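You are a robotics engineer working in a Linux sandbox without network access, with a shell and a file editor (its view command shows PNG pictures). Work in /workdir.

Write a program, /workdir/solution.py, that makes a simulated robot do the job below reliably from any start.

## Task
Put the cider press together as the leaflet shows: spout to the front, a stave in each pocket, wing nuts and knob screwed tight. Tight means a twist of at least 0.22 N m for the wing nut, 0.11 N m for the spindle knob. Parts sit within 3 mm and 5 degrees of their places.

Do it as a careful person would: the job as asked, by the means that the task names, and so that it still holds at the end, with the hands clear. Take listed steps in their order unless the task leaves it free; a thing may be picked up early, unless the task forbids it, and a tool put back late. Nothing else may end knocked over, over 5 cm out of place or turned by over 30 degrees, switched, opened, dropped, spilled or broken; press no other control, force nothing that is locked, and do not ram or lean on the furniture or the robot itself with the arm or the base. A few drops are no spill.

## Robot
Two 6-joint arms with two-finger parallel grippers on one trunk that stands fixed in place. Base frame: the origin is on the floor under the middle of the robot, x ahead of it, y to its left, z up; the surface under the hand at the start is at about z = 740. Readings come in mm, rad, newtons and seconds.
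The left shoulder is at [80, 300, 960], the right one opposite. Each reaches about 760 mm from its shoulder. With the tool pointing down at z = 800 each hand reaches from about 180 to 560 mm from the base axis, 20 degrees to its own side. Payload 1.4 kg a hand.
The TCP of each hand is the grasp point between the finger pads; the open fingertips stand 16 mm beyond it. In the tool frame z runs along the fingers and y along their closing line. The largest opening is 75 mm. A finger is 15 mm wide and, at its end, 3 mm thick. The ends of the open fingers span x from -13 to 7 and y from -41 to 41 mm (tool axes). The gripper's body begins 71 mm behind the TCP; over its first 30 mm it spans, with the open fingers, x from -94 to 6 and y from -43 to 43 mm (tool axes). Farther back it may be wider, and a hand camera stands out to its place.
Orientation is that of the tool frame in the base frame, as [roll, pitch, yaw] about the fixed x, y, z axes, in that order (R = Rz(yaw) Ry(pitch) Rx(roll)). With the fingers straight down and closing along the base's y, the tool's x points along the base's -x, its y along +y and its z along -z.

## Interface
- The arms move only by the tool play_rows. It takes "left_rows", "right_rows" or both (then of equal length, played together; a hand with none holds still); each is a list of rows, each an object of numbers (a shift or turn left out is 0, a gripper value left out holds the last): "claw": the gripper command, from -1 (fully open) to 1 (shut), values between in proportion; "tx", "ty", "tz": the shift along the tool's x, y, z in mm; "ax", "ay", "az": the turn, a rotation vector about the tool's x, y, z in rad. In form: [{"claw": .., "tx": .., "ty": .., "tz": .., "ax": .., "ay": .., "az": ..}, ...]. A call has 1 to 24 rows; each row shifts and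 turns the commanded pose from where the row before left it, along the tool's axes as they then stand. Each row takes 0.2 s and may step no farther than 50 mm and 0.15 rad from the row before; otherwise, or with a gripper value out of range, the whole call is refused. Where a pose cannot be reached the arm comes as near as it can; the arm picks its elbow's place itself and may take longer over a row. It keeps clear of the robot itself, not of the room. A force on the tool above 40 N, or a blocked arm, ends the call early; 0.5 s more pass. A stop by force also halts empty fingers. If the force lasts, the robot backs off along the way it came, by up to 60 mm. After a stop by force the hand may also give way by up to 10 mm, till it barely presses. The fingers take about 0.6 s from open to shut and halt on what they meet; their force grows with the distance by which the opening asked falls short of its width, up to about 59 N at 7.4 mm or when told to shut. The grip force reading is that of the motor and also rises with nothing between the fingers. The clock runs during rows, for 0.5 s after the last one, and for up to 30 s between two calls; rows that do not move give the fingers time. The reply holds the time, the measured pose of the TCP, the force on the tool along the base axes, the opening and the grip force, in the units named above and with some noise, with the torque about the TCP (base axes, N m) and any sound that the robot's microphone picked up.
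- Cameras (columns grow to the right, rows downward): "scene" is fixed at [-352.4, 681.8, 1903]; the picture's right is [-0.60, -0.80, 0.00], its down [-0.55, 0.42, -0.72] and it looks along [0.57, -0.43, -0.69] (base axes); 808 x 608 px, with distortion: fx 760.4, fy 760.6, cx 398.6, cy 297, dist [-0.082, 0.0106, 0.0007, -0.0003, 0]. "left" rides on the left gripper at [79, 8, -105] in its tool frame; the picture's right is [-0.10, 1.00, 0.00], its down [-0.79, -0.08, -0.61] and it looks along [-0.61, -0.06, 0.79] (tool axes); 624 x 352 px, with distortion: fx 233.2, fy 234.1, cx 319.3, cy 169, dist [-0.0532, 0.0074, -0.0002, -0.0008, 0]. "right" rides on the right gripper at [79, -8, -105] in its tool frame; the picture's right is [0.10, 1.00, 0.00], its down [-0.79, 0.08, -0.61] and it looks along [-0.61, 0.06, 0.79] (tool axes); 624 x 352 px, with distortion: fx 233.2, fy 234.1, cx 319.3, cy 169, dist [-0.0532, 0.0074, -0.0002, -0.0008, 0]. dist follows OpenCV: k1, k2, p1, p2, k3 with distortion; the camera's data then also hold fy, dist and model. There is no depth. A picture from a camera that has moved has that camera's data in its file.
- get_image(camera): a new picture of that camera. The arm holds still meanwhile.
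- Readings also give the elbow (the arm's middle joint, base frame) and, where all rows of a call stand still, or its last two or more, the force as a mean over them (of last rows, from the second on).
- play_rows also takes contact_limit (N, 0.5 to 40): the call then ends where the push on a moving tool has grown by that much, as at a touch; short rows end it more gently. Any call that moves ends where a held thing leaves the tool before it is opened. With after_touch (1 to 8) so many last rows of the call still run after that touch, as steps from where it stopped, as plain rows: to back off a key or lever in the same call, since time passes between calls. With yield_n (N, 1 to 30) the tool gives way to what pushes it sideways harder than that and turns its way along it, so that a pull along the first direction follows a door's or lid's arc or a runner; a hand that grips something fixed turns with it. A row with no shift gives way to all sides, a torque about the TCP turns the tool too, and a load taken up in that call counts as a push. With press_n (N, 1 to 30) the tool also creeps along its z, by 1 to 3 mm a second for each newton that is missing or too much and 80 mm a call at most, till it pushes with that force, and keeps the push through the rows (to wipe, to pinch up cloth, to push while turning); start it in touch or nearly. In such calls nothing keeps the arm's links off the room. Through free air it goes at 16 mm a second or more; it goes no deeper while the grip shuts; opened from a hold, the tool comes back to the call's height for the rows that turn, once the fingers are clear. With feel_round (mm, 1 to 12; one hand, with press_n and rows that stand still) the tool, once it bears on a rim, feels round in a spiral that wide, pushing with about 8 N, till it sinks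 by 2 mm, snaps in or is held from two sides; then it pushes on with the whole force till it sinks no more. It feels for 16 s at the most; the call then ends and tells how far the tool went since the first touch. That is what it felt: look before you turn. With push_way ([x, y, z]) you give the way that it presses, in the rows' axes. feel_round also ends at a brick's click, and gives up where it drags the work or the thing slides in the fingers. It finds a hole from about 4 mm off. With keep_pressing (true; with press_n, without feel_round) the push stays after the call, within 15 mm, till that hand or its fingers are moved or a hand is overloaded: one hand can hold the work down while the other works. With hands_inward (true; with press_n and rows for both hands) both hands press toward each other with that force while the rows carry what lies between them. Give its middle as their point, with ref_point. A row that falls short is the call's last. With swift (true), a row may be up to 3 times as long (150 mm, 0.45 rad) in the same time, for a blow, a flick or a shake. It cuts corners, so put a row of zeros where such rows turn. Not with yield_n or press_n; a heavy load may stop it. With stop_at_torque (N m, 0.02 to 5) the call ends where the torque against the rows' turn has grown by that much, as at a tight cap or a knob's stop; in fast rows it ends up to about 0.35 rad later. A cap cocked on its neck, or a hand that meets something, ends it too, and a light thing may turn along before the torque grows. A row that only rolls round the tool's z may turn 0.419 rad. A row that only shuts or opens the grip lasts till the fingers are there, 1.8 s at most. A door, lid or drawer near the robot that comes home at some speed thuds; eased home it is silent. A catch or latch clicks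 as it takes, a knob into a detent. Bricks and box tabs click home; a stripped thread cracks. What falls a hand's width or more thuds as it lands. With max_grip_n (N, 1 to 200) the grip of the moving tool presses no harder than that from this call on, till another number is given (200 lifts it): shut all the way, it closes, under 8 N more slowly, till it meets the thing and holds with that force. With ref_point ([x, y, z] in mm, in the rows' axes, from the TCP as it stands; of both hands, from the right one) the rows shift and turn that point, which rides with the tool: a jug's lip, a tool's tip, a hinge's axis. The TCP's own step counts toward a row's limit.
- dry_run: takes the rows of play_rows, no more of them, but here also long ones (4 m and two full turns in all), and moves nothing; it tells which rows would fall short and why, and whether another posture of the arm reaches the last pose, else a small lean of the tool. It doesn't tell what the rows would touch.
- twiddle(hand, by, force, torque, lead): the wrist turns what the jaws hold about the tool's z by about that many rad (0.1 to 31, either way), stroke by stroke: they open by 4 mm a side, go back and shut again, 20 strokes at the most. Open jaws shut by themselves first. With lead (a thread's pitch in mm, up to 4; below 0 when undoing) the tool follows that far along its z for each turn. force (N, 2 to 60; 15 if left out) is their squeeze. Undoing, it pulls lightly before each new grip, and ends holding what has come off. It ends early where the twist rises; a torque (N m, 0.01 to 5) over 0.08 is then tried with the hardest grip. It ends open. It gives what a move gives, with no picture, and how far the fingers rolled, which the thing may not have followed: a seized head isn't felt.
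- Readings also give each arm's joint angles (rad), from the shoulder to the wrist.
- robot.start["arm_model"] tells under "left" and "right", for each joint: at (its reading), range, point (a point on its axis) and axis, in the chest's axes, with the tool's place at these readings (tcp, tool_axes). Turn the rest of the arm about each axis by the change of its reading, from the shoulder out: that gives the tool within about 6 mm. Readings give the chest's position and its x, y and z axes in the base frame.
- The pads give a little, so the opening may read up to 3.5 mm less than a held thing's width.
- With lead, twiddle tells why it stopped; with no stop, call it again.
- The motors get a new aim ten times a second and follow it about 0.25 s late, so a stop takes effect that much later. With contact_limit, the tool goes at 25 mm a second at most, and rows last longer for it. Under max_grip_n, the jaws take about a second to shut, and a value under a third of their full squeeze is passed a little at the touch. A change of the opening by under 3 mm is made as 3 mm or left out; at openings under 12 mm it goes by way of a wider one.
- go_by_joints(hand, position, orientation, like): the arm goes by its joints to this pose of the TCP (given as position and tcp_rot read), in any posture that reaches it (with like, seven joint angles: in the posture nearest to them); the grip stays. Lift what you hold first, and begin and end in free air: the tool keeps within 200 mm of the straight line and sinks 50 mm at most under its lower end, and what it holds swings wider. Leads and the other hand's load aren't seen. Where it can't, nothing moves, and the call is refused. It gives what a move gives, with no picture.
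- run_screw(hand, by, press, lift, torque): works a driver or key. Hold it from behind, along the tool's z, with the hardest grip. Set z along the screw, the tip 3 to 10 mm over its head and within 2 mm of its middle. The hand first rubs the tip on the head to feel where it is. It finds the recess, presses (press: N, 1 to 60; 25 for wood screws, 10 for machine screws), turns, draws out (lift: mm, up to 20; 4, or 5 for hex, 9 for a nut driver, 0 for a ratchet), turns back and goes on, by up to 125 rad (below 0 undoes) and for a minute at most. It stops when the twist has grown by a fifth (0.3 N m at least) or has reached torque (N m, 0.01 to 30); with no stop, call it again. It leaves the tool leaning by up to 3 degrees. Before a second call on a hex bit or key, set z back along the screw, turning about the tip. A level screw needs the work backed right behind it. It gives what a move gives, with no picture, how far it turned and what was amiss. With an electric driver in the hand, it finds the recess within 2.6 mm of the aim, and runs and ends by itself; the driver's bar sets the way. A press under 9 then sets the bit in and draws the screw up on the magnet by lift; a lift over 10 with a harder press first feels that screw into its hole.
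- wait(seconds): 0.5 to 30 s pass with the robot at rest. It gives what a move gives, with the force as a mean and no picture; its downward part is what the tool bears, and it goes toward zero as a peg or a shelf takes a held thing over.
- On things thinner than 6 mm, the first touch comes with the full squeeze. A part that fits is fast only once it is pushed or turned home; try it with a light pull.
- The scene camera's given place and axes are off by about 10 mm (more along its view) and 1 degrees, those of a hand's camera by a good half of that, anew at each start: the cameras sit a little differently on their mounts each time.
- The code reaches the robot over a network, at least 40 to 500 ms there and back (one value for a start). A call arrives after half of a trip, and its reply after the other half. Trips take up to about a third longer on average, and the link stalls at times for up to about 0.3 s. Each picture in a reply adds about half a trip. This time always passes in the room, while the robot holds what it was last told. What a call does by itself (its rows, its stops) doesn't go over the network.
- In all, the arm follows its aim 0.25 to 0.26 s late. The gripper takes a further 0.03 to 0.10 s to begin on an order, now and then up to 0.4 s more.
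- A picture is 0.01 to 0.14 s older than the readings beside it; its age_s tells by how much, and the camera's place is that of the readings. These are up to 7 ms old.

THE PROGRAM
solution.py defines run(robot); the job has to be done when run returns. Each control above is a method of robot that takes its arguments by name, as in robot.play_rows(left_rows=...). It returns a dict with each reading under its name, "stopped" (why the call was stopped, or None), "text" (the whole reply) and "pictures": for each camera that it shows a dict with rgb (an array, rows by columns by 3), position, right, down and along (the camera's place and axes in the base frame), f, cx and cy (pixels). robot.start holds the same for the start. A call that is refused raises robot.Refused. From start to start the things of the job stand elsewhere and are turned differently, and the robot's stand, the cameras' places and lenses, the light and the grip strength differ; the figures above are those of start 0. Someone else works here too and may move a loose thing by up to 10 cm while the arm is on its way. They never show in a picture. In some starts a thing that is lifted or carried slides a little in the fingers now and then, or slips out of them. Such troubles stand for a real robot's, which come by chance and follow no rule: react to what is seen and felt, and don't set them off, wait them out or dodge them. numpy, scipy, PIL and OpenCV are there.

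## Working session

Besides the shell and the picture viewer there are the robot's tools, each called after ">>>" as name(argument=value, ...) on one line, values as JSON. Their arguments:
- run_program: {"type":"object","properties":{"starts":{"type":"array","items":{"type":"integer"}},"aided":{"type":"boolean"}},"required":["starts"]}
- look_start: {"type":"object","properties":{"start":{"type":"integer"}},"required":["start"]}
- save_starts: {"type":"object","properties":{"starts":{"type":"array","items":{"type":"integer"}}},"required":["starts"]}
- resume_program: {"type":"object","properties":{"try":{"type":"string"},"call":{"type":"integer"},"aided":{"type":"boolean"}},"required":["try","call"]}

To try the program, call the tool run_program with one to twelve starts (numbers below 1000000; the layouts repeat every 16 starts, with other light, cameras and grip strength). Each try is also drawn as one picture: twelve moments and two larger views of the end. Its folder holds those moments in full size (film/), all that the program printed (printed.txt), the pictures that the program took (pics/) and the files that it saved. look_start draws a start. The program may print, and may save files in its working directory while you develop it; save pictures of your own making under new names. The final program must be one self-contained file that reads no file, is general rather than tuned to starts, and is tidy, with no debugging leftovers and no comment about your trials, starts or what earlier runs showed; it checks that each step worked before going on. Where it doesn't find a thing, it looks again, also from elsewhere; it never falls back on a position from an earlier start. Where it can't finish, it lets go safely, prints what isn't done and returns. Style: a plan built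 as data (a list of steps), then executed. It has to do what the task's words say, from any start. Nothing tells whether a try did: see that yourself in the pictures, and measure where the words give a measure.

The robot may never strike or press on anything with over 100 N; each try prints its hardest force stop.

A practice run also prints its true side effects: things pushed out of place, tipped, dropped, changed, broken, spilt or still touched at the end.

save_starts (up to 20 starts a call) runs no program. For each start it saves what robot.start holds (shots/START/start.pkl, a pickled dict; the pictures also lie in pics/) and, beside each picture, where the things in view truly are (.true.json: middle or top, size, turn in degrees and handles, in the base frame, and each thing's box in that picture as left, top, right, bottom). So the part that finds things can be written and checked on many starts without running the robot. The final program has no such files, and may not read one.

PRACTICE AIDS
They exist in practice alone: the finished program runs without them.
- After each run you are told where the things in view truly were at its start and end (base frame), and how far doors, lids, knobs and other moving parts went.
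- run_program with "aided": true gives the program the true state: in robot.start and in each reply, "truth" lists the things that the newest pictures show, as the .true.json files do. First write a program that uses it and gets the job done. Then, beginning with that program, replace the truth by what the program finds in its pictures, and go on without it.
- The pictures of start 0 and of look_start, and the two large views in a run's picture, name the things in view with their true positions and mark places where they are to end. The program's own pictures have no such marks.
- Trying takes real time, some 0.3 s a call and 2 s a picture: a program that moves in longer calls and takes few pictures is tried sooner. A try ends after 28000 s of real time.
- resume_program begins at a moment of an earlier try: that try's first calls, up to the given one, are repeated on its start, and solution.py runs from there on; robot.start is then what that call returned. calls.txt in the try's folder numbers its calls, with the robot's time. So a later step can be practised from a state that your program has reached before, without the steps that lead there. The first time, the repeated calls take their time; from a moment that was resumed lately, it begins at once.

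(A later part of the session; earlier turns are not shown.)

```bash
cd /workdir; ls; wc -l src/*.py; ls runs | tail -20; cat solution.py; nproc; free -m
```

```text
dev
pics
runs
shots
solution.py
src
start0
view
   207 src/a_geom.py
    38 src/a_hue.py
   140 src/b_mesh.py
    84 src/c_hand.py
   208 src/d_vision.py
    96 src/e_parts.py
   222 src/f_belief.py
    14 src/g_paint.py
   304 src/h_sight.py
   159 src/i_grips.py
   202 src/j_plan.py
   109 src/k_paths.py
    99 src/l_arms.py
    40 src/m_steps.py
   165 src/n_look.py
   266 src/o_handle.py
   101 src/p_screw.py
   168 src/q_job.py
  2622 total
040_start101
040_start102
040_start103
040_start107
040_start110
040_start111
040_start99
042_start101
043_start103
044_start103
045_start114
045_start116
045_start117
045_start119
045_start120
045_start121
045_start124
045_start125
045_start126
045_start129
import sys;sys.path.insert(0,'/workdir/dev')
from harness import *
def run(robot): whole(robot)
2
               total        used        free      shared  buff/cache   available
Mem:            3984         347        3051          13         821        3637
Swap:              0           0           0
```

```bash
cd /workdir; cat src/o_handle.py
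```

```text
# ---------------------------------------------------------------- taking and putting

# Where a held thing may wait beside or above the height from which it comes down.
STANDOFFS = np.array([(r * math.cos(a), r * math.sin(a), z) for z in (16, 8, 0)
                      for r, a in ((0, 0), *((20, a) for a in degrees(0, 330, 30)))])
# How a thing may have been nudged where it lies, and how it may have slid between the pads, a little or far.
NUDGED = spread((9, 9, 1), (1, 1, 9))
SLID, SLID_FAR = spread((5, 0.3, 5), (1.5, 9, 1.5)), spread((15, 1, 15), (8, 25, 8))
# Fingers that close to less than this hold nothing.
EMPTY = 0.6


def mating_points(name):
    """Where a thing first meets its place."""
    height = {"pan": 12.0, "yoke": 18.0}.get(kind_of(name))
    return np.array([(0, y, height) for y in (-POST_Y, POST_Y)] if height else [(0, 0, 0.0)])


def points_round(pose, name):
    """Points that an onlooker should see of a thing at a pose and of what it goes onto or into."""
    around = [(r * math.cos(a), r * math.sin(a), z) for r, z in ((20, 4), (20, -9)) for a in degrees(0, 300, 60)]
    body = shape_of(name).cloud()
    return apply(pose, np.r_[(mating_points(name)[:, None] + around).reshape(-1, 3), body[::len(body) // 16 + 1] * 1.05])


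def give_of(name):
    """How much more than usual a thing creeps between the pads, by its weight."""
    return 0.3 + WEIGHTS[kind_of(name)] / 4


class Handler(Scout):
    """Arms that take things and put them in their places."""

    def __init__(self, robot):
        super().__init__(robot)
        self.grips = {}

    def play(self, hand, aims, opening=None, **options):
        done = super().play(hand, aims, opening, **options)
        for name in self.belief.children(hand):
            if self.belief.opening[hand] < EMPTY:
                self.belief.hang(name, None)
                self.belief.lose(name)
                raise Mishap(f"the {name} has slipped out of the fingers")
        return done

    def sight(self, name, hand, first):
        """See a thing with a hand's camera; at the first sight it, or its holder, may have been nudged."""
        belief = self.belief
        loose = belief.parent[name] if belief.parent[name] in CONTENTS else name
        belief.loosen(name, spread(0.5, 0.5))
        view = self.look(hand, skip=[loose, *belief.children(loose)])
        seen = view.match(loose, slack=belief.own_axes(loose, NUDGED, shift(*belief.middle(loose))) if first else None)
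        if not (seen if loose == name else view.match(name, slack=PERCHED)):
            raise Mishap(f"the {name} is not where it was")

    def fetch(self, name, hand, grip):
        """Take a thing, checking by eye where it lies and by the opening that it is held."""
        belief = self.belief

        def tool(far=0.0):
            pose = belief.pose(name) @ grip.pose
            return moved(pose, far * way_out(pose))

        planned = tool()
        self.make_way(hand, [planned, tool(BACK_OFF)], grip.opening)
        self.travel(hand, belief.joints_to_read(hand, tool(BACK_OFF)), grip.opening)
        for far in (22, 0):
            self.sight(name, hand, far > 0)
            if grip.dip:
                grip = min(table_grips(kind_of(name), belief.pose(name)), default=grip,
                           key=lambda other: gap(planned, belief.pose(name) @ other.pose)[1])
            if np.greater(gap(planned, tool()), (10, 0.2)).any():
                raise Mishap(f"the {name} has moved")
            if Room(belief, hand, [name], False).clearance(tool()[None], grip.opening)[0] < -2.5:
                raise Mishap(f"the hand has no room at the {name}")
            self.steer(hand, tool(far), 12)
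        for _ in range(3):
            if gap(belief.pose(hand), tool())[0] > 1.2:
                self.steer(hand, tool())
        if grip.dip:
            self.steer(hand, moved(tool(), -grip.dip * UP), 2, push=-UP)
        self.play(hand, [self.aim[hand]], 0)
        width = belief.opening[hand]
        self.grips[hand] = grip._replace(width=width)
        if not max(grip.width - 4, EMPTY) < width < grip.width + 1.5:
            raise Mishap(f"the fingers closed to {width} mm on the {name}")
        rise = lift_for(belief, name)
        belief.hang(name, hand)
        belief.local[name] = belief.local[name] @ grip.pose @ inv(grip.settled)
        belief.loosen(name, spread((0.6, 3, 0.6), (3, 1.5 * give_of(name), 3)), belief.pose(hand) @ shift(*PAD))
        if grip.square:
            into = adjoint(grip.settled @ shift(*PAD))
            square = spread((50, 0.3, 50), (grip.square, 50, grip.square))
            belief.pin(name, hand, inv(grip.settled), into @ square @ into.T)
        self.steer(hand, moved(belief.pose(hand), rise * UP), 8)
        self.see_hold(name, hand)

    def drag(self, name, hand, tool, pull):
        """Pull a ring nearer with the shut fingers hooked inside its rim."""
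        belief, hook = self.belief, inv(self.belief.pose(name)) @ tool
        self.make_way(hand, [tool, moved(tool, pull)], 0)
        self.travel(hand, belief.joints_to_read(hand, moved(tool, 25 * UP)), 0)
        self.sight(name, hand, True)
        self.steer(hand, belief.pose(name) @ hook, 8)
        self.steer(hand, moved(belief.pose(name) @ hook, pull), 8, push=NO_PUSH)
        belief.local[name] = moved(belief.local[name], pull * (1 - 10 / length(pull)))
        belief.loosen(name, spread((8, 8, 0), (0, 0, 15)))
        self.steer(hand, moved(belief.pose(hand), 35 * UP - 8 * unit(pull)), 12)

    def see_hold(self, name, camera, *others, odds=15.0):
        """See how a thing sits in the fingers; the answer says whether the camera made it out."""
        belief, hand = self.belief, self.belief.parent[name]
        pads, grip = belief.pose(hand) @ shift(*PAD), self.grips[hand]
        belief.loosen(name, spread((0.5, 0.05, 0.5), (0.1, 1, 0.1)) * give_of(name) ** 2, pads)
        if abs(belief.opening[hand] - grip.width) > 2:
            self.grips[hand], odds = grip._replace(width=belief.opening[hand], firm=False), 3.0
        view = self.look(camera, *others, skip=[name], most=2)
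        return any(view.match(name, slack=belief.own_axes(name, slack, pads), odds=more * odds)
                   for slack, more in ((SLID, 1), (SLID_FAR, 1.5)))

    def check_hold(self, name, camera, *others, odds=15.0):
        """The same, where a hold that has changed much calls for a new plan."""
        hand = self.belief.parent[name]
        planned = self.grips[hand]
        seen = self.see_hold(name, camera, *others, odds=odds)
        changed = np.greater(gap(inv(planned.settled), self.belief.local[name]), (15, 6 * DEG)).any()
        if planned.firm and (changed or not self.grips[hand].firm):
            raise Mishap(f"the {name} has shifted in the fingers")
        return seen

    def tool_for(self, name, place, height=0.0):
        """The tool's pose with which the held thing is that far above its place."""
        return moved(self.belief.pose(place.parent) @ place.pose @ inv(self.belief.local[name]), height * UP)

    def off(self, name, place):
        """How a thing is off its place, in the axes of that place."""
        return six_of(inv(self.belief.pose(place.parent) @ place.pose) @ self.belief.pose(name))

    def put(self, name, place):
        belief, hand = self.belief, self.belief.parent[name]
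        self.grips[hand] = self.grips[hand]._replace(settled=inv(belief.local[name]))
        width = self.grips[hand].width
        self.make_way(hand, [self.tool_for(name, place, height) for height in (0, place.rise)], width)
        tools = np.array([moved(self.tool_for(name, place, place.rise), way) for way in STANDOFFS])
        joints = belief.joints_to_read(hand, tools)
        worth = np.minimum(Room(belief, hand).clearance(tools, width, held_points(belief, hand)), 12)
        worth += 300 * np.minimum(joint_room(joints) - LEAST_ROOM, 0)
        worth += STANDOFFS[:, 2] / 8 - np.hypot(*STANDOFFS.T[:2]) / 6
        self.travel(hand, joints[worth.argmax()])
        self.check_hold(name, hand)
        if place.twist:
            self.start_thread(name, place)
        elif place.final:
            self.insert(name, place)
            self.lower(name, place)
            self.check_hold(name, OTHER[hand], place.parent, odds=9)
            if length(self.off(name, place)[:2]) > 4.5:
                raise Mishap(f"the {name} is beside its place")
        else:
            self.steer(hand, self.tool_for(name, place, 5), 14, push=NO_PUSH)
        if not place.drop:
            self.steer(hand, self.tool_for(name, place, -1), 4, push=-belief.load(hand)[0] * UP)
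        self.let_go(name, place)

    def align(self, name, place, height, attempt):
        """Bring a thing to a height above its place, by the hand's own camera and by the other's.

        After a failed attempt the other camera looks from elsewhere, and a slide in the fingers is sooner believed.
        """
        belief, hand = self.belief, self.belief.parent[name]
        self.steer(hand, self.tool_for(name, place, height + 3))
        self.check_hold(name, hand, place.parent)
        low = arm_shapes(belief.links_at(hand, belief.joints_to_read(hand, self.tool_for(name, place))), FULL_OPENING / 2)
        for unlike in (hand, OTHER[hand])[::-1 if attempt % 2 else 1]:
            sight = belief.pose(name)[:3, 3] - belief.pose(unlike + " camera")[:3, 3]
            if not self.take_post(OTHER[hand], points_round(belief.pose(name), name), sight, low, unlike == hand):
                break
            if self.check_hold(name, OTHER[hand], place.parent, odds=4 if attempt else 9):
                break
        for _ in range(3):
            self.steer(hand, self.tool_for(name, place, height))
            if length(self.off(name, place)[:2]) < 1.2:
                break

    def insert(self, name, place):
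        """Get a thing started in or on its place: straight in, else feeling round with a light touch."""
        hand, entry = self.belief.parent[name], place.rise - HOVER
        for attempt in range(4):
            self.align(name, place, entry + 3, attempt)
            self.steer(hand, self.tool_for(name, place, entry - 6), 1.5, push=NO_PUSH)
            for radius in (2.5, 4.5):
                if self.off(name, place)[2] < entry - 3:
                    return
                self.feel_round(name, place, entry - 1, radius)
            if self.off(name, place)[2] < entry - 3:
                return
            self.steer(hand, self.tool_for(name, place, place.rise), push=NO_PUSH)
        raise Mishap(f"the {name} does not go in")

    def lower(self, name, place):
        """Take a started thing down in stages, working it free where it catches; the last bit it may slide by itself."""
        hand, radii = self.belief.parent[name], [2, 3, 4, 5, 3, 5]
        while (height := self.off(name, place)[2]) > 3:
            goal = max(height - (35 if height > 45 else 14), 0)
            self.steer(hand, self.tool_for(name, place, goal), 8 if height > 45 else 3, push=NO_PUSH)
            while (height := self.off(name, place)[2]) > goal + 3:
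                if not radii:
                    if height < min(place.rise - HOVER - 6, 15):
                        return
                    raise Mishap(f"the {name} sticks {height:.0f} mm above its place")
                self.feel_round(name, place, height - 1, radii.pop(0))
                if len(radii) % 2 == 0:
                    self.check_hold(name, OTHER[hand], place.parent, odds=4)
                self.steer(hand, self.tool_for(name, place, goal), 3, push=NO_PUSH)

    def feel_round(self, name, place, height, radius):
        """Slide a thing round in a spiral under a light push, turning it to and fro, and then try it deeper."""
        belief, hand = self.belief, self.belief.parent[name]
        part = np.linspace(0, 1, 22)
        ways = np.c_[np.cos(part * 6 * PI), np.sin(part * 6 * PI), 0 * part] * (0.2 + 0.8 * part[:, None]) * radius
        yaws = np.sin(part * 4 * PI) * part * min(radius / shape_of(name).radius, 0.07)
        middle, axis = belief.reading_for(hand, self.tool_for(name, place, height)), belief.local[name]
        tools = [moved(middle @ axis @ turn(2, yaw) @ inv(axis), way) for way, yaw in zip(ways, yaws)]
        self.drive(hand, joints_for(hand, np.array([*tools, middle, moved(middle, -4 * UP)])), push=-0.8 * UP)
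        if place.parent in PARTS:
            belief.loosen(place.parent, spread((0.4, 0.4, 0), (0, 0, 0.2)))

    def start_thread(self, name, place):
        """Press a nut or knob on its thread and turn it, till a light pull no longer lifts it."""
        hand = self.belief.parent[name]
        turned = [place._replace(pose=place.pose @ turn(2, -angle)) for angle in np.linspace(0, place.twist, 10)]
        for attempt in range(6):
            self.align(name, place, place.rise - HOVER + 3, attempt)
            self.steer(hand, self.tool_for(name, place), 1.5, push=-1.5 * UP)
            if attempt:
                self.feel_round(name, place, 0, 1.5 + 0.5 * attempt)
            self.trace(hand, [self.tool_for(name, each) for each in turned], -2.5 * UP)
            low = self.belief.pose(hand)
            self.steer(hand, moved(low, 8 * UP), 2, push=NO_PUSH)
            if self.belief.pose(hand)[2, 3] - low[2, 3] < 4.5:
                self.steer(hand, low, push=NO_PUSH)
                return
        raise Mishap(f"the {name} does not catch its thread")

    def let_go(self, name, place):
        """Open the fingers, draw back, and see where the thing has come to rest."""
        belief, hand = self.belief, self.belief.parent[name]
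        belief.hang(name, place.parent)
        self.steer(hand, belief.pose(hand), opening=self.grips.pop(hand).opening, push=NO_PUSH)
        belief.loosen(name, spread(1.5, 2))
        if not place.twist:
            belief.local[name] = shift(z=-place.drop) @ belief.local[name]
            belief.loosen(name, spread(4, 4))
            play = spread((1, 1, 0.4), (1.2, 1.2, 4)) if place.final else spread((4, 4, 1), (2, 2, 4))
            level = shift(*belief.pose(name)[:3, 3])
            belief.pin(name, place.parent, shift(z=-place.drop) @ place.pose, belief.own_axes(name, play, level))
            if lean_of(place.pose) > 0.7:
                belief.loosen(name, RESTS[kind_of(name)][-1][2] / 4)
        self.back_off(hand)
        if not self.look(hand, skip=[name]).match(name, slack=ASTRAY) and not self.inspect(name):
            raise Mishap(f"the {name} is not seen where it was let go")

    def back_off(self, hand):
        tool = self.belief.pose(hand)
        self.steer(hand, moved(tool, BACK_OFF * way_out(tool)), 15)
```

```bash
cd /workdir; cat src/q_job.py src/m_steps.py src/l_arms.py
```

```text
# ---------------------------------------------------------------- the job

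ATTEMPTS = 10
EASY = 7.0
# How far apart the spare places are in each wider search, and the cost up to which that search is not needed.
SPARE_ROUNDS = ((100, 14), (55, 45))


def seat_under(belief, name, step, seats, above=2.5):
    """The seat on which a thing sits, no more than so far above it, with the yaw that it has there; or None."""
    pose, height = inv(belief.pose(step.on)) @ belief.pose(name), shape_of(name).middle[2]
    for seat in seats:
        off = inv(seat) @ pose
        askew = min(abs(wrap(yaw_of(off) - yaw)) for yaw in step.yaws)
        if length(off[:2, 3]) < 2.6 and -4 < off[2, 3] < above and lean_of(off) < 5 * DEG + 1 / height and askew < 0.15:
            return seat
    return None


class Job(Fitter):
    """The steps of the plan, each tried again after a mishap."""

    def __init__(self, robot):
        super().__init__(robot)
        self.seated, self.free_seats, self.failed, self.at_work = [], {}, [], None

    def do(self, step):
        self.failed, self.at_work = [], None
        for attempt in range(ATTEMPTS):
            try:
                if self.at_work:
                    self.recover(self.at_work)
                return self.fit(step)
            except (Mishap, self.robot.Refused) as mishap:
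                print(f"{step.name}: {mishap}")
        raise Mishap(f"the {step.name} is not in its place")

    def choose(self, step):
        """The thing for a step: the one at work, else the nearest of its kind that stands and is easily taken there."""
        belief = self.belief
        names = [name for name in PARTS if kind_of(name) == step.name and name not in self.seated]
        for name in (step.on, *names):
            if name not in belief.local:
                self.find(next((holder for holder, held in CONTENTS.items() if name in held and holder not in belief.local), name))
        names.sort(key=lambda name: belief.pose(name)[0, 3])
        upright = [name for name in names if lean_of(belief.pose(name)) < 0.7]
        if step.name not in self.free_seats:
            self.free_seats[step.name] = pocket_order(belief, names[-1], step) if step.name == "stave" else list(step.seats)
        names, costs = [self.at_work] if self.at_work in names else upright or names, []
        if len(names) == 1:
            return names[0]
        while len(costs) < len(names) and min(costs, default=np.inf) > EASY:
            found = Transfers(belief, names[len(costs)], seat_places(step, self.next_seats(step))).search()
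            costs.append(found.cost if found else 100)
        return names[np.argmin(costs)]

    def next_seats(self, step):
        return self.free_seats[step.name][:1 if step.name == "stave" else None]

    def fit(self, step):
        belief, name = self.belief, self.choose(step)
        self.clear_way(step, name)
        free, seats, above = self.free_seats[step.name], self.next_seats(step), step.entry + 1 if step.torque else 2.5
        if belief.parent[name] in HANDS or seat_under(belief, name, step, seats, above) is None:
            self.bring(name, seat_places(step, seats), seat_places(step._replace(drops=step.drops[:1]), free[len(seats):]))
        if seat_under(belief, name, step, seats, above) is None:
            self.inspect(name)
        if (seat := seat_under(belief, name, step, seats, above)) is None:
            raise Mishap(f"the {name} does not sit right")
        belief.hang(name, step.on)
        if step.torque:
            self.screw_down(name, seat, step.torque)
            if seat_under(belief, name, step, [seat]) is None:
                raise Mishap(f"the {name} is tight above its seat")
        belief.pin(name, step.on, seat @ turn(2, yaw_of(inv(seat) @ belief.local[name])), spread((0.8, 0.8, 0.4), (2, 2, 90)))
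        free[:] = [other for other in free if other is not seat]
        self.seated.append(name)

    def clear_way(self, step, name):
        """Move aside any loose part that lies where this step's thing is to come down."""
        belief = self.belief
        way = np.concatenate([apply(belief.pose(step.on) @ seat @ shift(z=z), shape_of(name).cloud())
                              for seat in step.seats for z in range(0, 60, 10)])
        for other in belief.things():
            if other in PARTS and other not in (name, *self.seated) and belief.parent[other] is None:
                if shape_of(other).distances(apply(inv(belief.pose(other)), way)).min() < 15:
                    self.bring(other, spare_places(belief, other, belief.middle(step.on), 70))

    def bring(self, name, goals, vias=()):
        """Take a thing to one of some places, by way of the table or some others if one grip will not do."""
        belief, self.at_work = self.belief, name
        for _ in range(10):
            held = self.grips.get(belief.parent[name])
            transfer = Transfers(belief, name, goals, failed=self.failed, held=held).search()
            for apart, good in SPARE_ROUNDS:
                if transfer is None or transfer.cost > good:
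                    search = Transfers(belief, name, goals, failed=self.failed, held=held).search
                    transfer = search([*vias, *spare_places(belief, name, apart=apart)]) or transfer
            if transfer is None:
                self.open_up(name, goals)
                continue
            self.failed.append((transfer.hand, transfer.grip, transfer.place if held else None))
            if held:
                self.put(name, transfer.place)
            else:
                self.fetch(name, transfer.hand, transfer.grip)
            self.failed.pop()
            if held and any(transfer.place is goal for goal in goals):
                return
        raise Mishap(f"the {name} does not get to its place")

    def open_up(self, name, goals):
        """No grip will do: move aside a loose part that is in the hand's way, or pull the thing nearer."""
        belief = self.belief
        if belief.parent[name] not in HANDS:
            near = {other: length(belief.middle(other) - belief.middle(name)) - shape_of(other).radius
                    for other in belief.children(None) if other in PARTS and other != name}
            for other in sorted((other for other in near if near[other] < 120), key=near.get):
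                if Transfers(belief, name, goals, without=[other]).search(spare_places(belief, name)):
                    self.bring(other, spare_places(belief, other, belief.middle(name)))
                    self.at_work = name
                    return
            if kind_of(name) in HOOKS and (hook := find_hook(belief, name)):
                self.drag(name, *hook)
                return self.inspect(name) or self.find(name)
        raise Mishap(f"no grip takes the {name} to its place")

    def recover(self, name):
        """After a mishap: get clear, and see where the thing at work is now."""
        belief = self.belief
        if (hand := belief.parent.get(name)) in HANDS:
            self.steer(hand, moved(belief.pose(hand), lift_for(belief, name) * UP), 8, push=NO_PUSH)
            self.see_hold(name, hand)
            return
        for hand in HANDS:
            if hand in self.grips:
                self.steer(hand, belief.pose(hand), opening=self.grips.pop(hand).opening, push=NO_PUSH)
            if Room(belief, hand).clearance(belief.pose(hand)[None], belief.opening[hand])[0] < 8:
                self.back_off(hand)
        if belief.is_lost(name) or not self.inspect(name):
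            self.find(name)

    def withdraw(self):
        """Set down whatever is still held, and take both hands well away."""
        for hand in HANDS:
            for name in self.belief.children(hand):
                try:
                    self.bring(name, spare_places(self.belief, name))
                except (Mishap, self.robot.Refused):
                    self.steer(hand, moved(self.belief.pose(hand), -300 * UP), contact_limit=10)
                    self.play(hand, [self.aim[hand]], FULL_OPENING)
                    self.belief.forget(name)
                    self.back_off(hand)
        for hand in HANDS:
            if not self.go(hand, REST[hand]):
                self.back_off(hand)


def run(robot):
    job, left = Job(robot), list(PLAN)
    try:
        job.survey()
        while left:
            job.do(left[0])
            left.pop(0)
    except (Mishap, robot.Refused) as mishap:
        print(f"Giving up: {mishap}.  Not done: {', '.join(step.name for step in left)}.")
    job.withdraw()
# ---------------------------------------------------------------- the plan

# A step puts a thing on another: the seats it may take, the yaws it may have there, how far above its seat it first
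# meets what it goes onto or into, how far above the seat it may be let go, and the twist it must take (N m).
Step = collections.namedtuple("Step", "name on seats yaws entry drops torque", defaults=((0,), 0.0))
YOKE_SEAT = 158.0
POCKETS = [turn(2, angle) @ shift(56, 0, 3.2) for angle in POCKET_ANGLES]
POSTS = [shift(0, side * POST_Y, YOKE_SEAT + YOKE_TOP) for side in (1, -1)]

PLAN = [
    Step("pan", "base", [shift(z=BASE_TOP)], [0], 179.2),
    *(Step("stave", "pan", POCKETS, ALONG, 17.8, (0, 4, 8, 12, 14)) for _ in POCKETS),
    Step("hoop", "pan", [shift(z=85.8)], ALL_ROUND, 17.4, (8, 11)),
    Step("plate", "pan", [shift(z=21)], ALL_ROUND, 85.2),
    Step("yoke", "base", [shift(z=YOKE_SEAT)], ALONG, 39.6),
    *(Step("washer", "base", POSTS, ALL_ROUND, 14.1, (5, 7, 9)) for _ in POSTS),
    *(Step("nut", "base", [post @ shift(z=2.5) for post in POSTS], ALL_ROUND, 11.6, (9,), 0.22) for _ in POSTS),
    Step("wheel", "yoke", [shift(z=80)], degrees(0, 270, 90), 22.4),
    Step("knob", "yoke", [shift(z=93.7)], ALL_ROUND, 9.0, (6,), 0.11)]
HOVER = 9.0


def seat_places(step, seats):
    return [Place(step.on, seat @ stand(0, 0, drop, yaw), step.entry - drop + HOVER, drop, 0.8 * (step.torque > 0),
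                  (drop - step.drops[0]) / 4, True) for seat in seats for yaw in step.yaws for drop in step.drops]


def pocket_order(belief, stave, step):
    """The order of the pockets, planned backward: the one that is easiest beside all the others comes last."""
    pan, left, order = belief.pose(step.on), list(step.seats), []
    while left:
        left.sort(key=lambda seat: (pan @ seat)[0, 3])
        costs = []
        while len(costs) < len(left) and min(costs, default=np.inf) > 4:
            seat = left[len(costs)]
            standing = [(shape_of(stave), pan @ other) for other in left if other is not seat]
            found = Transfers(belief, stave, seat_places(step, [seat]), standing, without=STAVES).search()
            costs.append(found.cost if found else 100)
        order.insert(0, left.pop(int(np.argmin(costs))))
    return order
# ---------------------------------------------------------------- moving the arms

# How far each joint trails its aim for friction, and how far it gives for each N m.
DEADBAND = np.array([0.05, 0.24, 0.16, 0.08, 0.08, 0.08]) * DEG
SOFTNESS = np.array([0.72, 0.72, 0.72, 5.7, 5.7, 5.7]) * DEG
COMMANDED = np.r_[JOINT_LOW[:2], STRAIGHT, JOINT_LOW[3:]] + 0.005, JOINT_HIGH - 0.005
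ROW_MM, ROW_RAD, MOST_ROWS = 32.0, 0.11, 24
NO_PUSH = np.zeros(3)


class Mishap(Exception):
    """Something went otherwise than planned; a new look and a new try may mend it."""


class Arms:
    """The robot's controls, with the belief kept up to date."""

    def __init__(self, robot):
        self.robot, self.reply, self.belief = robot, robot.start, Belief()
        self.belief.begin(self.reply, self.reply["pictures"]["scene"])
        self.aim = {hand: tool_read(self.reply, hand) for hand in HANDS}
        self.sag = {hand: np.zeros(6) for hand in HANDS}

    def view(self, camera):
        return View(self.belief, camera, self.robot.get_image(camera=camera)["pictures"][camera])

    def play(self, hand, aims, opening=None, **options):
        """Command the tool through some poses; the answer says whether it got through them."""
        aims = [pose for a, b in zip([self.aim[hand], *aims], aims) for pose in line(a, b, 48, 0.145)]
        rows = [dict(zip(("tx", "ty", "tz", "ax", "ay", "az"), six_of(inv(a) @ b).tolist()))
                for a, b in zip([self.aim[hand], *aims], aims)]
        if opening is not None:
            rows[0]["claw"] = float(np.clip(1 - 2 * opening / FULL_OPENING, -1, 1))
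        for k in range(0, len(rows), MOST_ROWS):
            self.reply = self.robot.play_rows(**{hand + "_rows": rows[k:k + MOST_ROWS]}, **options)
            self.belief.read(self.reply)
            if self.reply["stopped"] or "out of reach" in self.reply["text"]:
                self.aim[hand] = tool_read(self.reply, hand)
                return False
        self.aim[hand] = aims[-1]
        return True

    def drive(self, hand, joints, opening=None, push=None, **options):
        """Take the joints through some readings, leading each by its friction and its load.

        A push (N, in the base's axes) is what the tool would exert if it were held at those readings.  Without one
        the way is taken to be free, and what the arm falls short tells the load's weight.
        """
        belief, frames = self.belief, links(hand, joints)
        weight, centre = belief.load(hand)
        went = np.diff(np.r_[[belief.joints[hand]], joints], axis=0)
        lead = DEADBAND * np.clip(went / (0.15 * DEG), -1, 1) + self.sag[hand]
        lead += SOFTNESS * joint_torques(frames, centre, weight * UP + (0 if push is None else push))
        aims = list(links(hand, np.clip(joints + lead, *COMMANDED))[-1])
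        settling = min(round(np.abs(went[-1]).max() / 0.025), 3)
        done = self.play(hand, aims + aims[-1:] * settling, opening, **options)
        self.short = joints[-1] - belief.joints[hand]
        if done and push is None:
            short, per_newton = self.short.copy(), SOFTNESS * joint_torques(frames, centre, UP)[-1]
            for name in belief.children(hand):
                more = per_newton @ short / (per_newton @ per_newton + (1.2 * DEG / weight) ** 2)
                belief.weights[kind_of(name)] += more
                short -= more * per_newton
            self.sag[hand] = np.clip(self.sag[hand] + short - 0.7 * np.clip(short, -0.2 * DEG, 0.2 * DEG), -DEG, DEG)
        return done

    def follow(self, hand, postures, opening=None):
        """Go by the joints through some postures, halting briefly at each.

        Where an empty hand stays well off the last one, the robot's aim has come apart from the one kept here.
        """
        joints = []
        for start, end in zip([self.belief.joints[hand], *postures], postures):
            tools = links(hand, np.linspace(start, end, 9))[-1]
            rows = 8 * np.max([gap(a, b) for a, b in zip(tools, tools[1:])], 0) / (ROW_MM, ROW_RAD)
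            part = np.linspace(0, 1, math.ceil(rows.max() * 1.15) + 2)[1:, None]
            joints += list(start + (end - start) * (part - 0.15 * np.sin(2 * PI * part) / (2 * PI)))
        done = self.drive(hand, np.array(joints), opening)
        for anew in (False, True):
            if done and not self.belief.children(hand) and np.abs(self.short).max() > 0.9 * DEG:
                if anew:
                    self.aim[hand], self.sag[hand] = tool_read(self.reply, hand), np.zeros(6)
                done = self.drive(hand, np.array(joints[-1:] * 3))
        return done

    def trace(self, hand, poses, push=NO_PUSH, **options):
        """Go through some true poses while in touch with something."""
        tools = np.array([self.belief.reading_for(hand, pose) for pose in poses])
        return self.drive(hand, joints_for(hand, tools), push=push, **options)

    def twist(self, hand, axis):
        """The torque (N m) with which the last move left the tool pressing clockwise about a frame's z."""
        twists = adjoint(inv(axis)) @ joint_twists(self.belief.arm(hand)[0])
        return -np.linalg.solve(twists.T, self.short / SOFTNESS)[5]

    def steer(self, hand, pose, pace=ROW_MM, opening=None, **options):
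        """Go straight to where the tool truly is at a pose."""
        tools = line(tool_read(self.reply, hand), self.belief.reading_for(hand, pose), pace, ROW_RAD)
        return self.drive(hand, joints_for(hand, tools), opening, **options)
```

```bash
cd /workdir; cat src/h_sight.py
```

```text
# ---------------------------------------------------------------- seeing and finding things

FLAT = spread((12, 12, 0.15), (0.1, 0.1, 12))
# How things may lie: their pose over the spot they rest on, the period of their yaw, and the doubt about the pose.
RESTS = {kind: [(np.eye(4), period * DEG, FLAT)] for kind, period in dict(
    base=0, pan=360, wheel=90, hoop=0, plate=0, knob=0, nut=180, rack=360, rest=180, cradle=180, stave=180,
    washer=0).items()}
RESTS["leaflet"] = [(np.eye(4), 0, spread((12, 12, 2), (0.5, 1, 12)))]
RESTS["nut"].append((shift(0, 5, 9.4) @ turn(0, PI / 2), 2 * PI, spread((12, 2, 12), (30, 12, 30))))
RESTS["stave"].append((shift(-50, 0, 4.6) @ turn(1, PI / 2), PI, spread((0.5, 12, 12), (12, 0.5, 0.5))))
RESTS["yoke"] = [(shift(z=4), PI, spread((12, 12, 6), (8, 3, 12))),
                 (shift(-31, 0, 24) @ turn(1, PI / 2), 2 * PI, spread((10, 12, 12), (12, 6, 6)))]
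# The heights above the table at which a fallen thing may lie, on or against another, and what they add to the doubt.
FLOORS = ((0, spread(0, 0)), (10, spread(12, 14)), (25, spread(2, 1)))
# A pose for a sought thing: how much speaks for it, the doubt about it, and what the thing is then on.
Guess = collections.namedtuple("Guess", "merit pose doubt parent")
SURE, BEYOND_DOUBT, PAR, COLOUR, SHAKY = 3.0, 200.0, 0.5, 0.5, spread(1.5, 0.5)
PERCHED, CREPT = spread(1.2, (2, 2, 4)), spread(1.2, 0.8)
# These stand about square to the robot.
SQUARE_YAWS = {"base": degrees(-10, 10, 10), "leaflet": degrees(-24, 24, 6)}


@functools.lru_cache(None)
def sought_shape(kind, held):
    """A thing as it is sought: with what it holds, and the leaflet with the bare table at its foot."""
    pieces = list(SHAPES[kind].pieces)
    for name in held:
        pieces += [(apply(CONTENTS[kind][name], points), faces, stuff) for points, faces, stuff in shape_of(name).pieces]
    if kind == "leaflet":
        pieces.append(block((-45, -2), (-205, 205), (-1, 0), "table"))
    return Shape(pieces, SHAPES[kind].marks)


class View:
    """A picture from one camera, by which the belief is corrected and in which things are sought."""

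    def __init__(self, belief, camera, data):
        self.belief, self.camera, self.picture, self.fits = belief, camera + " camera", Picture(data), {}
        self.picture.table_tint, self.joints = belief.table_tints.get(self.camera), dict(belief.joints)
        self.robot = [item for name, item in belief.shapes(self.camera).items() if name not in belief.things()]

    @property
    def eye(self):
        """The camera's pose, by all that is known now, even if its arm has moved on."""
        belief, hand = self.belief, self.belief.parent[self.camera]
        if hand is None or belief.joints[hand] is self.joints[hand]:
            return belief.pose(self.camera)
        return belief.links_at(hand, self.joints[hand])[-1] @ belief.local[self.camera]

    def others(self, *names):
        back = inv(self.eye)
        return self.robot + [(shape_of(name), back @ self.belief.pose(name))
                             for name in self.belief.things() if name not in names]

    def fit_mount(self, hand):
        """Learn where the camera sits from its own wide open gripper."""
        pose, slopes, cov = self.belief.relation(hand, self.camera)
        fit = best_fit(self.picture, gripper_wire(hand), pose, cov, tries=8000, keep=6)
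        if fit.support > 0.6:
            self.belief.accept(fit, slopes, cov)
        return fit.support > 0.6

    def match(self, name, least=0.45, reach=None, slack=None, odds=5.0):
        """Fit one thing near where it is believed to be, and learn from the fit if it holds.

        Slack is the covariance of a shift that the thing may or may not have had.  It is taken on if it improves
        the score by the odds.
        """
        pose, slopes, cov = self.belief.relation(name, self.camera)

        def fitted(doubt):
            given = self.picture, shape_of(name), pose, doubt, self.others(name)
            fit = Fit(*given, reach=reach) if reach else best_fit(*given)
            fit.good = fit.seen >= 8 and fit.support > least + 1.5 / fit.seen and fit.surprise < 30
            return fit

        fit = fitted(cov)
        if slack is None and fit.surprise >= 30 and fit.support > least + 0.1:
            slack, odds = CREPT, 0.0
        if slack is not None:
            loose = fitted(cov + slack)
            better = loose.good and loose.score(least) > fit.score(least) + odds
            if better and not self.belief.clashes(name, self.eye @ loose.pose):
                self.belief.loosen(name, slack)
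                fit, cov = loose, cov + slack
        if fit.good:
            self.belief.accept(fit, slopes, cov)
        self.fits[name] = fit
        return fit.good

    def size_of(self, name):
        """How large a thing stands in the picture, in pixels."""
        points = apply(inv(self.eye) @ self.belief.pose(name), shape_of(name).cloud())
        pixels = self.picture.project(points)
        pixels = pixels[self.picture.shows(pixels) & (points[:, 2] > 20)]
        return length(np.ptp(pixels, axis=0)) if len(pixels) else 0.0

    def correct(self, wanted=(), skip=(), most=4):
        """Match the largest of the things in view, and then the wanted ones."""
        sizes = {name: self.size_of(name) for name in self.belief.things()
                 if name not in (*wanted, *skip, "leaflet")}
        for name in sorted(sizes, key=sizes.get, reverse=True)[:most + 3]:
            if most and sizes[name] > 25:
                most -= self.match(name)
        for name in wanted:
            self.match(name)

    def ground(self, area, height, step):
        """A level grid over an area: its points, their pixels, and which of them the picture shows."""
        grid = np.stack(np.meshgrid(*(np.arange(*span, step) for span in area), [height], indexing="ij"), -1)[:, :, 0]
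        points = apply(inv(self.eye), grid)
        pixels = self.picture.project(points)
        return grid, pixels, self.picture.shows(pixels) & (points[..., 2] > 20)

    def hidden(self):
        return cv2.dilate((paint(self.picture, self.robot) >= 0).astype(np.uint8), np.ones((5, 5))) > 0

    def table_pixels(self):
        """The rows and columns of a grid over the inner part of the table top."""
        _, pixels, shown = self.ground(self.belief.table * 0.8 + self.belief.table.mean(1)[:, None] * 0.2, TABLE, 4)
        return tuple(pixels[shown].astype(int).T[::-1])

    def learn_tint(self):
        """Learn how this camera shows the table top; all other colours are told beside that one."""
        seen = self.picture.tints[self.table_pixels()][~self.hidden[self.table_pixels()]]
        usual = np.abs(seen - np.median(seen, 0))[:, :2].max(1) < 0.06
        self.picture.table_tint = self.belief.table_tints[self.camera] = np.median(seen[usual], 0)

    def tint(self):
        """Each pixel's tints beside those of the table top around it."""
        tint = self.picture.tints - self.picture.table_tint
        bare = np.zeros(tint.shape[:2], np.float32)
        bare[self.table_pixels()] = 1
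        small, local = tint[::6, ::6], 0
        bare = (cv2.dilate(bare, np.ones((9, 9))) * ~self.hidden)[::6, ::6]
        for width in (16, 8):
            weight = (bare * np.exp(-0.5 * (((small - local) / np.float32((0.025, 0.03, 0.25))) ** 2).sum(2)))[..., None]
            local = (cv2.GaussianBlur(small * weight, (0, 0), width) + 0.01 * local) / (
                cv2.GaussianBlur(weight, (0, 0), width)[..., None] + 0.01)
        return tint - cv2.resize(local, self.picture.size)

    def chances(self):
        return stuff_chances(self.tint)

    def find_table(self):
        """Learn how far the table top reaches."""
        grid, pixels, shown = self.ground(((100, 1300), (-1000, 1100)), TABLE, 10)
        top = cv2.morphologyEx(((sample(self.chances[0], pixels) > 0.5) & shown).astype(np.uint8), cv2.MORPH_OPEN,
                               np.ones((4, 4)))
        _, labels, stats, _ = cv2.connectedComponentsWithStats(top)
        inner = np.unique(labels[(np.abs(grid[..., :2] - (550, 50)) < (200, 450)).all(2)])
        points = grid[np.isin(labels, inner[inner > 0])]
        self.belief.table = np.percentile(points[:, :2], (0.3, 99.7), axis=0).T

    def over_table(self):
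        """Which pixels have the table top behind them and no piece of the robot in front."""
        camera, (width, height) = self.eye, self.picture.size
        rays = self.picture.rays(np.mgrid[1.5:height:4, 1.5:width:4][::-1].transpose(1, 2, 0)) @ camera[:3, :3].T
        spots = camera[:2, 3] + rays[:, :2] * ((TABLE - camera[2, 3]) / np.minimum(rays[:, 2], -1e-3))[:, None]
        inside = (np.abs(spots - self.belief.table.mean(1)) < np.ptp(self.belief.table, axis=1) / 2).all(1)
        inside = cv2.resize(inside.reshape(len(np.arange(1.5, height, 4)), -1).astype(np.uint8), (width, height))
        return (inside > 0) & ~self.hidden

    def evidence(self, shape, others):
        """For each stuff of a shape, how much each pixel speaks for it beside the others; and which pixels lie open."""
        known, speaks = cv2.dilate(paint(self.picture, others[len(self.robot):]), np.ones((3, 3))), {}
        explained = np.take_along_axis(self.chances, np.maximum(known, 0)[None], 0)[0]
        for stuff in set(map(STUFFS.index, shape.stuffs)):
            own = self.chances[stuff]
            worth = np.where(known >= 0, np.maximum(own - explained, 0), 1.5 * own - 0.5 * self.chances[0] - 0.5)
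            speaks[stuff] = (worth * self.over_table).astype(np.float32)
        return speaks, (known < 0) & self.over_table

    def slide(self, shape, pose, evidence, reach):
        """The best level shift of a pose by colour, within reach: its worth, the pose, and the open pixels on it."""
        speaks, free = evidence
        camera = self.eye
        seen = inv(camera) @ pose
        middle = apply(seen, shape.middle)
        margin = math.ceil(reach * self.picture.focal[0] / max(middle[2], 50))
        pixels = self.picture.project(apply(seen, shape.points))
        low = np.clip(pixels.min(0), -margin, self.picture.size).astype(int)
        size = np.clip(pixels.max(0) + 2, 0, self.picture.size + margin).astype(int) - low
        if size.min() < 2:
            return -np.inf, pose, 0, 0
        canvas = paint(self.picture, [(shape, seen)], low, size)
        cut = np.float32([[1, 0, margin - low[0]], [0, 1, margin - low[1]]])
        worth = np.zeros((2 * margin + 1,) * 2)
        for stuff in speaks:
            window = cv2.warpAffine(speaks[stuff], cut, size + 2 * margin, flags=cv2.INTER_NEAREST)
            worth += cv2.matchTemplate(window, (canvas == stuff).astype(np.float32), cv2.TM_CCORR)
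        best = np.array(np.unravel_index(worth.argmax(), worth.shape)[::-1])
        cut[:, 2] -= best
        open_ = cv2.warpAffine(free.astype(np.uint8), cut, size, flags=cv2.INTER_NEAREST)[canvas >= 0].sum()
        ray = camera[:3, :3] @ self.picture.rays(self.picture.project(middle) + best - margin)[0]
        was = apply(pose, shape.middle)
        now = camera[:3, 3] + ray * (was[2] - camera[2, 3]) / min(ray[2], -0.05)
        return worth.max(), shift(*(now - was)) @ pose, open_, (canvas >= 0).sum()

    def spots(self, shape, evidence, area, height, most):
        """Where in an area the most of a shape's colours lie."""
        step = shape.radius / 8
        grid, pixels, shown = self.ground(area, height, step)
        main = STUFFS.index(shape.stuffs[0])
        mass = cv2.GaussianBlur(np.maximum(sample(evidence[0][main], pixels), 0) * shown, (0, 0), 3.5)
        out = []
        while len(out) < most and mass.max() > 0.03:
            out.append(grid.reshape(-1, 3)[mass.argmax()])
            mass[np.linalg.norm(grid - out[-1], axis=2) < shape.radius] = 0
        return out

    def guesses(self, kind, shape, evidence, area, floor):
        """Poses on a floor at which the colours speak for a shape, each with the doubt about it."""
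        spots = self.spots(shape, evidence, area, floor + shape.middle[2] / 2, 4)
        for rest, period, doubt in RESTS[kind]:
            rough, tried = [], []
            for spot, yaw in itertools.product(spots, SQUARE_YAWS.get(kind, np.arange(0, period + 0.01, 0.21))):
                pose = stand(0, 0, floor, yaw) @ rest
                pose[:2, 3] += spot[:2] - apply(pose, shape.middle)[:2]
                rough.append(self.slide(shape, pose, evidence, 0.7 * shape.radius + 5)[:2])
            for worth, pose in sorted(rough, key=lambda item: -item[0]):
                if len(tried) < 5 and worth > 0 and all(np.greater(gap(pose, p), (10, 0.3)).any() for p in tried):
                    tried.append(pose)
                    yield self.slide(shape, pose, evidence, 0.2 * shape.radius)[1], doubt


class Search:
    """The search for a thing in some views: each gives guesses by its colours, and all together weigh them."""

    def __init__(self, belief, name):
        self.belief, self.name, self.kind = belief, name, kind_of(name)
        self.held = tuple(child for child in CONTENTS.get(name, ()) if belief.parent.get(child, name) == name)
        self.shape, self.views, self.guesses = sought_shape(self.kind, self.held), [], []

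    def add(self, view):
        """Weigh the guesses in one more view."""
        others = view.others(self.name, *self.held)
        self.views.insert(0, (view, view.evidence(self.shape, others), others))
        self.guesses = [self.weigh(guess, self.views[:1]) for guess in self.guesses]

    def scan(self, view, area=None, floors=FLOORS[:1]):
        """Take in the guesses that one of the views gives within an area."""
        views, area = sorted(self.views, key=lambda item: item[0] is not view), self.belief.table if area is None else area
        for height, give in floors:
            for pose, doubt in view.guesses(self.kind, self.shape, views[0][1], area, TABLE + height):
                if not any(self.alike(pose, other.pose) for other in self.guesses if other.merit > SURE):
                    guess = self.weigh(Guess(0.0, pose, (doubt + give) / 4, None), views)
                    if guess.merit > -SURE and not self.floats(guess.pose):
                        self.guesses.append(guess)

    def propose(self, parent, local, doubt):
        self.guesses.append(self.weigh(Guess(0.0, self.belief.pose(parent) @ local, doubt, parent), self.views))

    def alike(self, pose, other):
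        shape = shape_of(self.name)
        return shape.distances(apply(inv(other) @ pose, shape.cloud())).max() < 5

    def floats(self, pose):
        """Whether a thing at a pose would lie in the table, or above it with nothing under it."""
        shape = shape_of(self.name)
        height = apply(pose, shape.points)[:, 2].min() - TABLE
        room = Room(self.belief, "left", [self.name, *self.held], False)
        return height < -8 or height > 6 and room.distances(apply(pose, shape.cloud())).min() > 6

    def weigh(self, guess, views):
        """A guess, refined view by view and with the merit that their edges and colours add."""
        merit, pose, doubt, parent = guess
        for view, evidence, others in views:
            if merit < -SURE:
                break
            eye = view.eye
            fit = best_fit(view.picture, self.shape, inv(eye) @ pose, doubt + SHAKY, others, 1000, 2)
            if fit.seen >= 6:
                worth, _, open_, whole = view.slide(self.shape, eye @ fit.pose, evidence, 0)
                merit += fit.score(PAR - COLOUR * (worth - 0.3 * open_) / max(open_, 0.45 * whole, 1))
                if fit.support > 0.4:
                    gain = doubt @ np.linalg.inv(doubt + SHAKY + spread(0.02, 0.01))
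                    left = np.linalg.inv(np.linalg.inv(doubt + SHAKY + spread(0.02, 0.01)) + FIT_TRUST * fit.info)
                    pose, doubt = pose @ step_of(gain @ fit.offset), doubt - gain @ (doubt - left @ gain.T)
        return Guess(merit, pose, doubt, parent)

    def best(self):
        """The guess with the most merit, if that is enough."""
        guesses = sorted((guess for guess in self.guesses if guess.merit > SURE), key=lambda guess: -guess.merit)
        return next((guess for guess in guesses if not self.belief.clashes(self.name, guess.pose)), None)

    def settle(self):
        """The belief takes over the best guess; the answer says whether there is one."""
        belief, name, guess = self.belief, self.name, self.best()
        if guess is None:
            return False
        self.guesses = [other for other in self.guesses if not self.alike(other.pose, guess.pose)]
        belief.add(name, guess.parent, inv(belief.pose(guess.parent)) @ guess.pose, 4 * guess.doubt)
        if guess.parent is None:
            belief.loosen(name, spread((200, 200, 0) if len(self.views) == 1 else (2, 2, 0), 0), shift(*guess.pose[:3, 3]))
        for child in self.held:
            belief.add(child, name, CONTENTS[name][child], spread((0.6, 0.6, 0.3), (0.5, 0.5, 1)))
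        for member in (name, *self.held):
            self.views[0][0].match(member, 0.35, 1.2)
        return True
```

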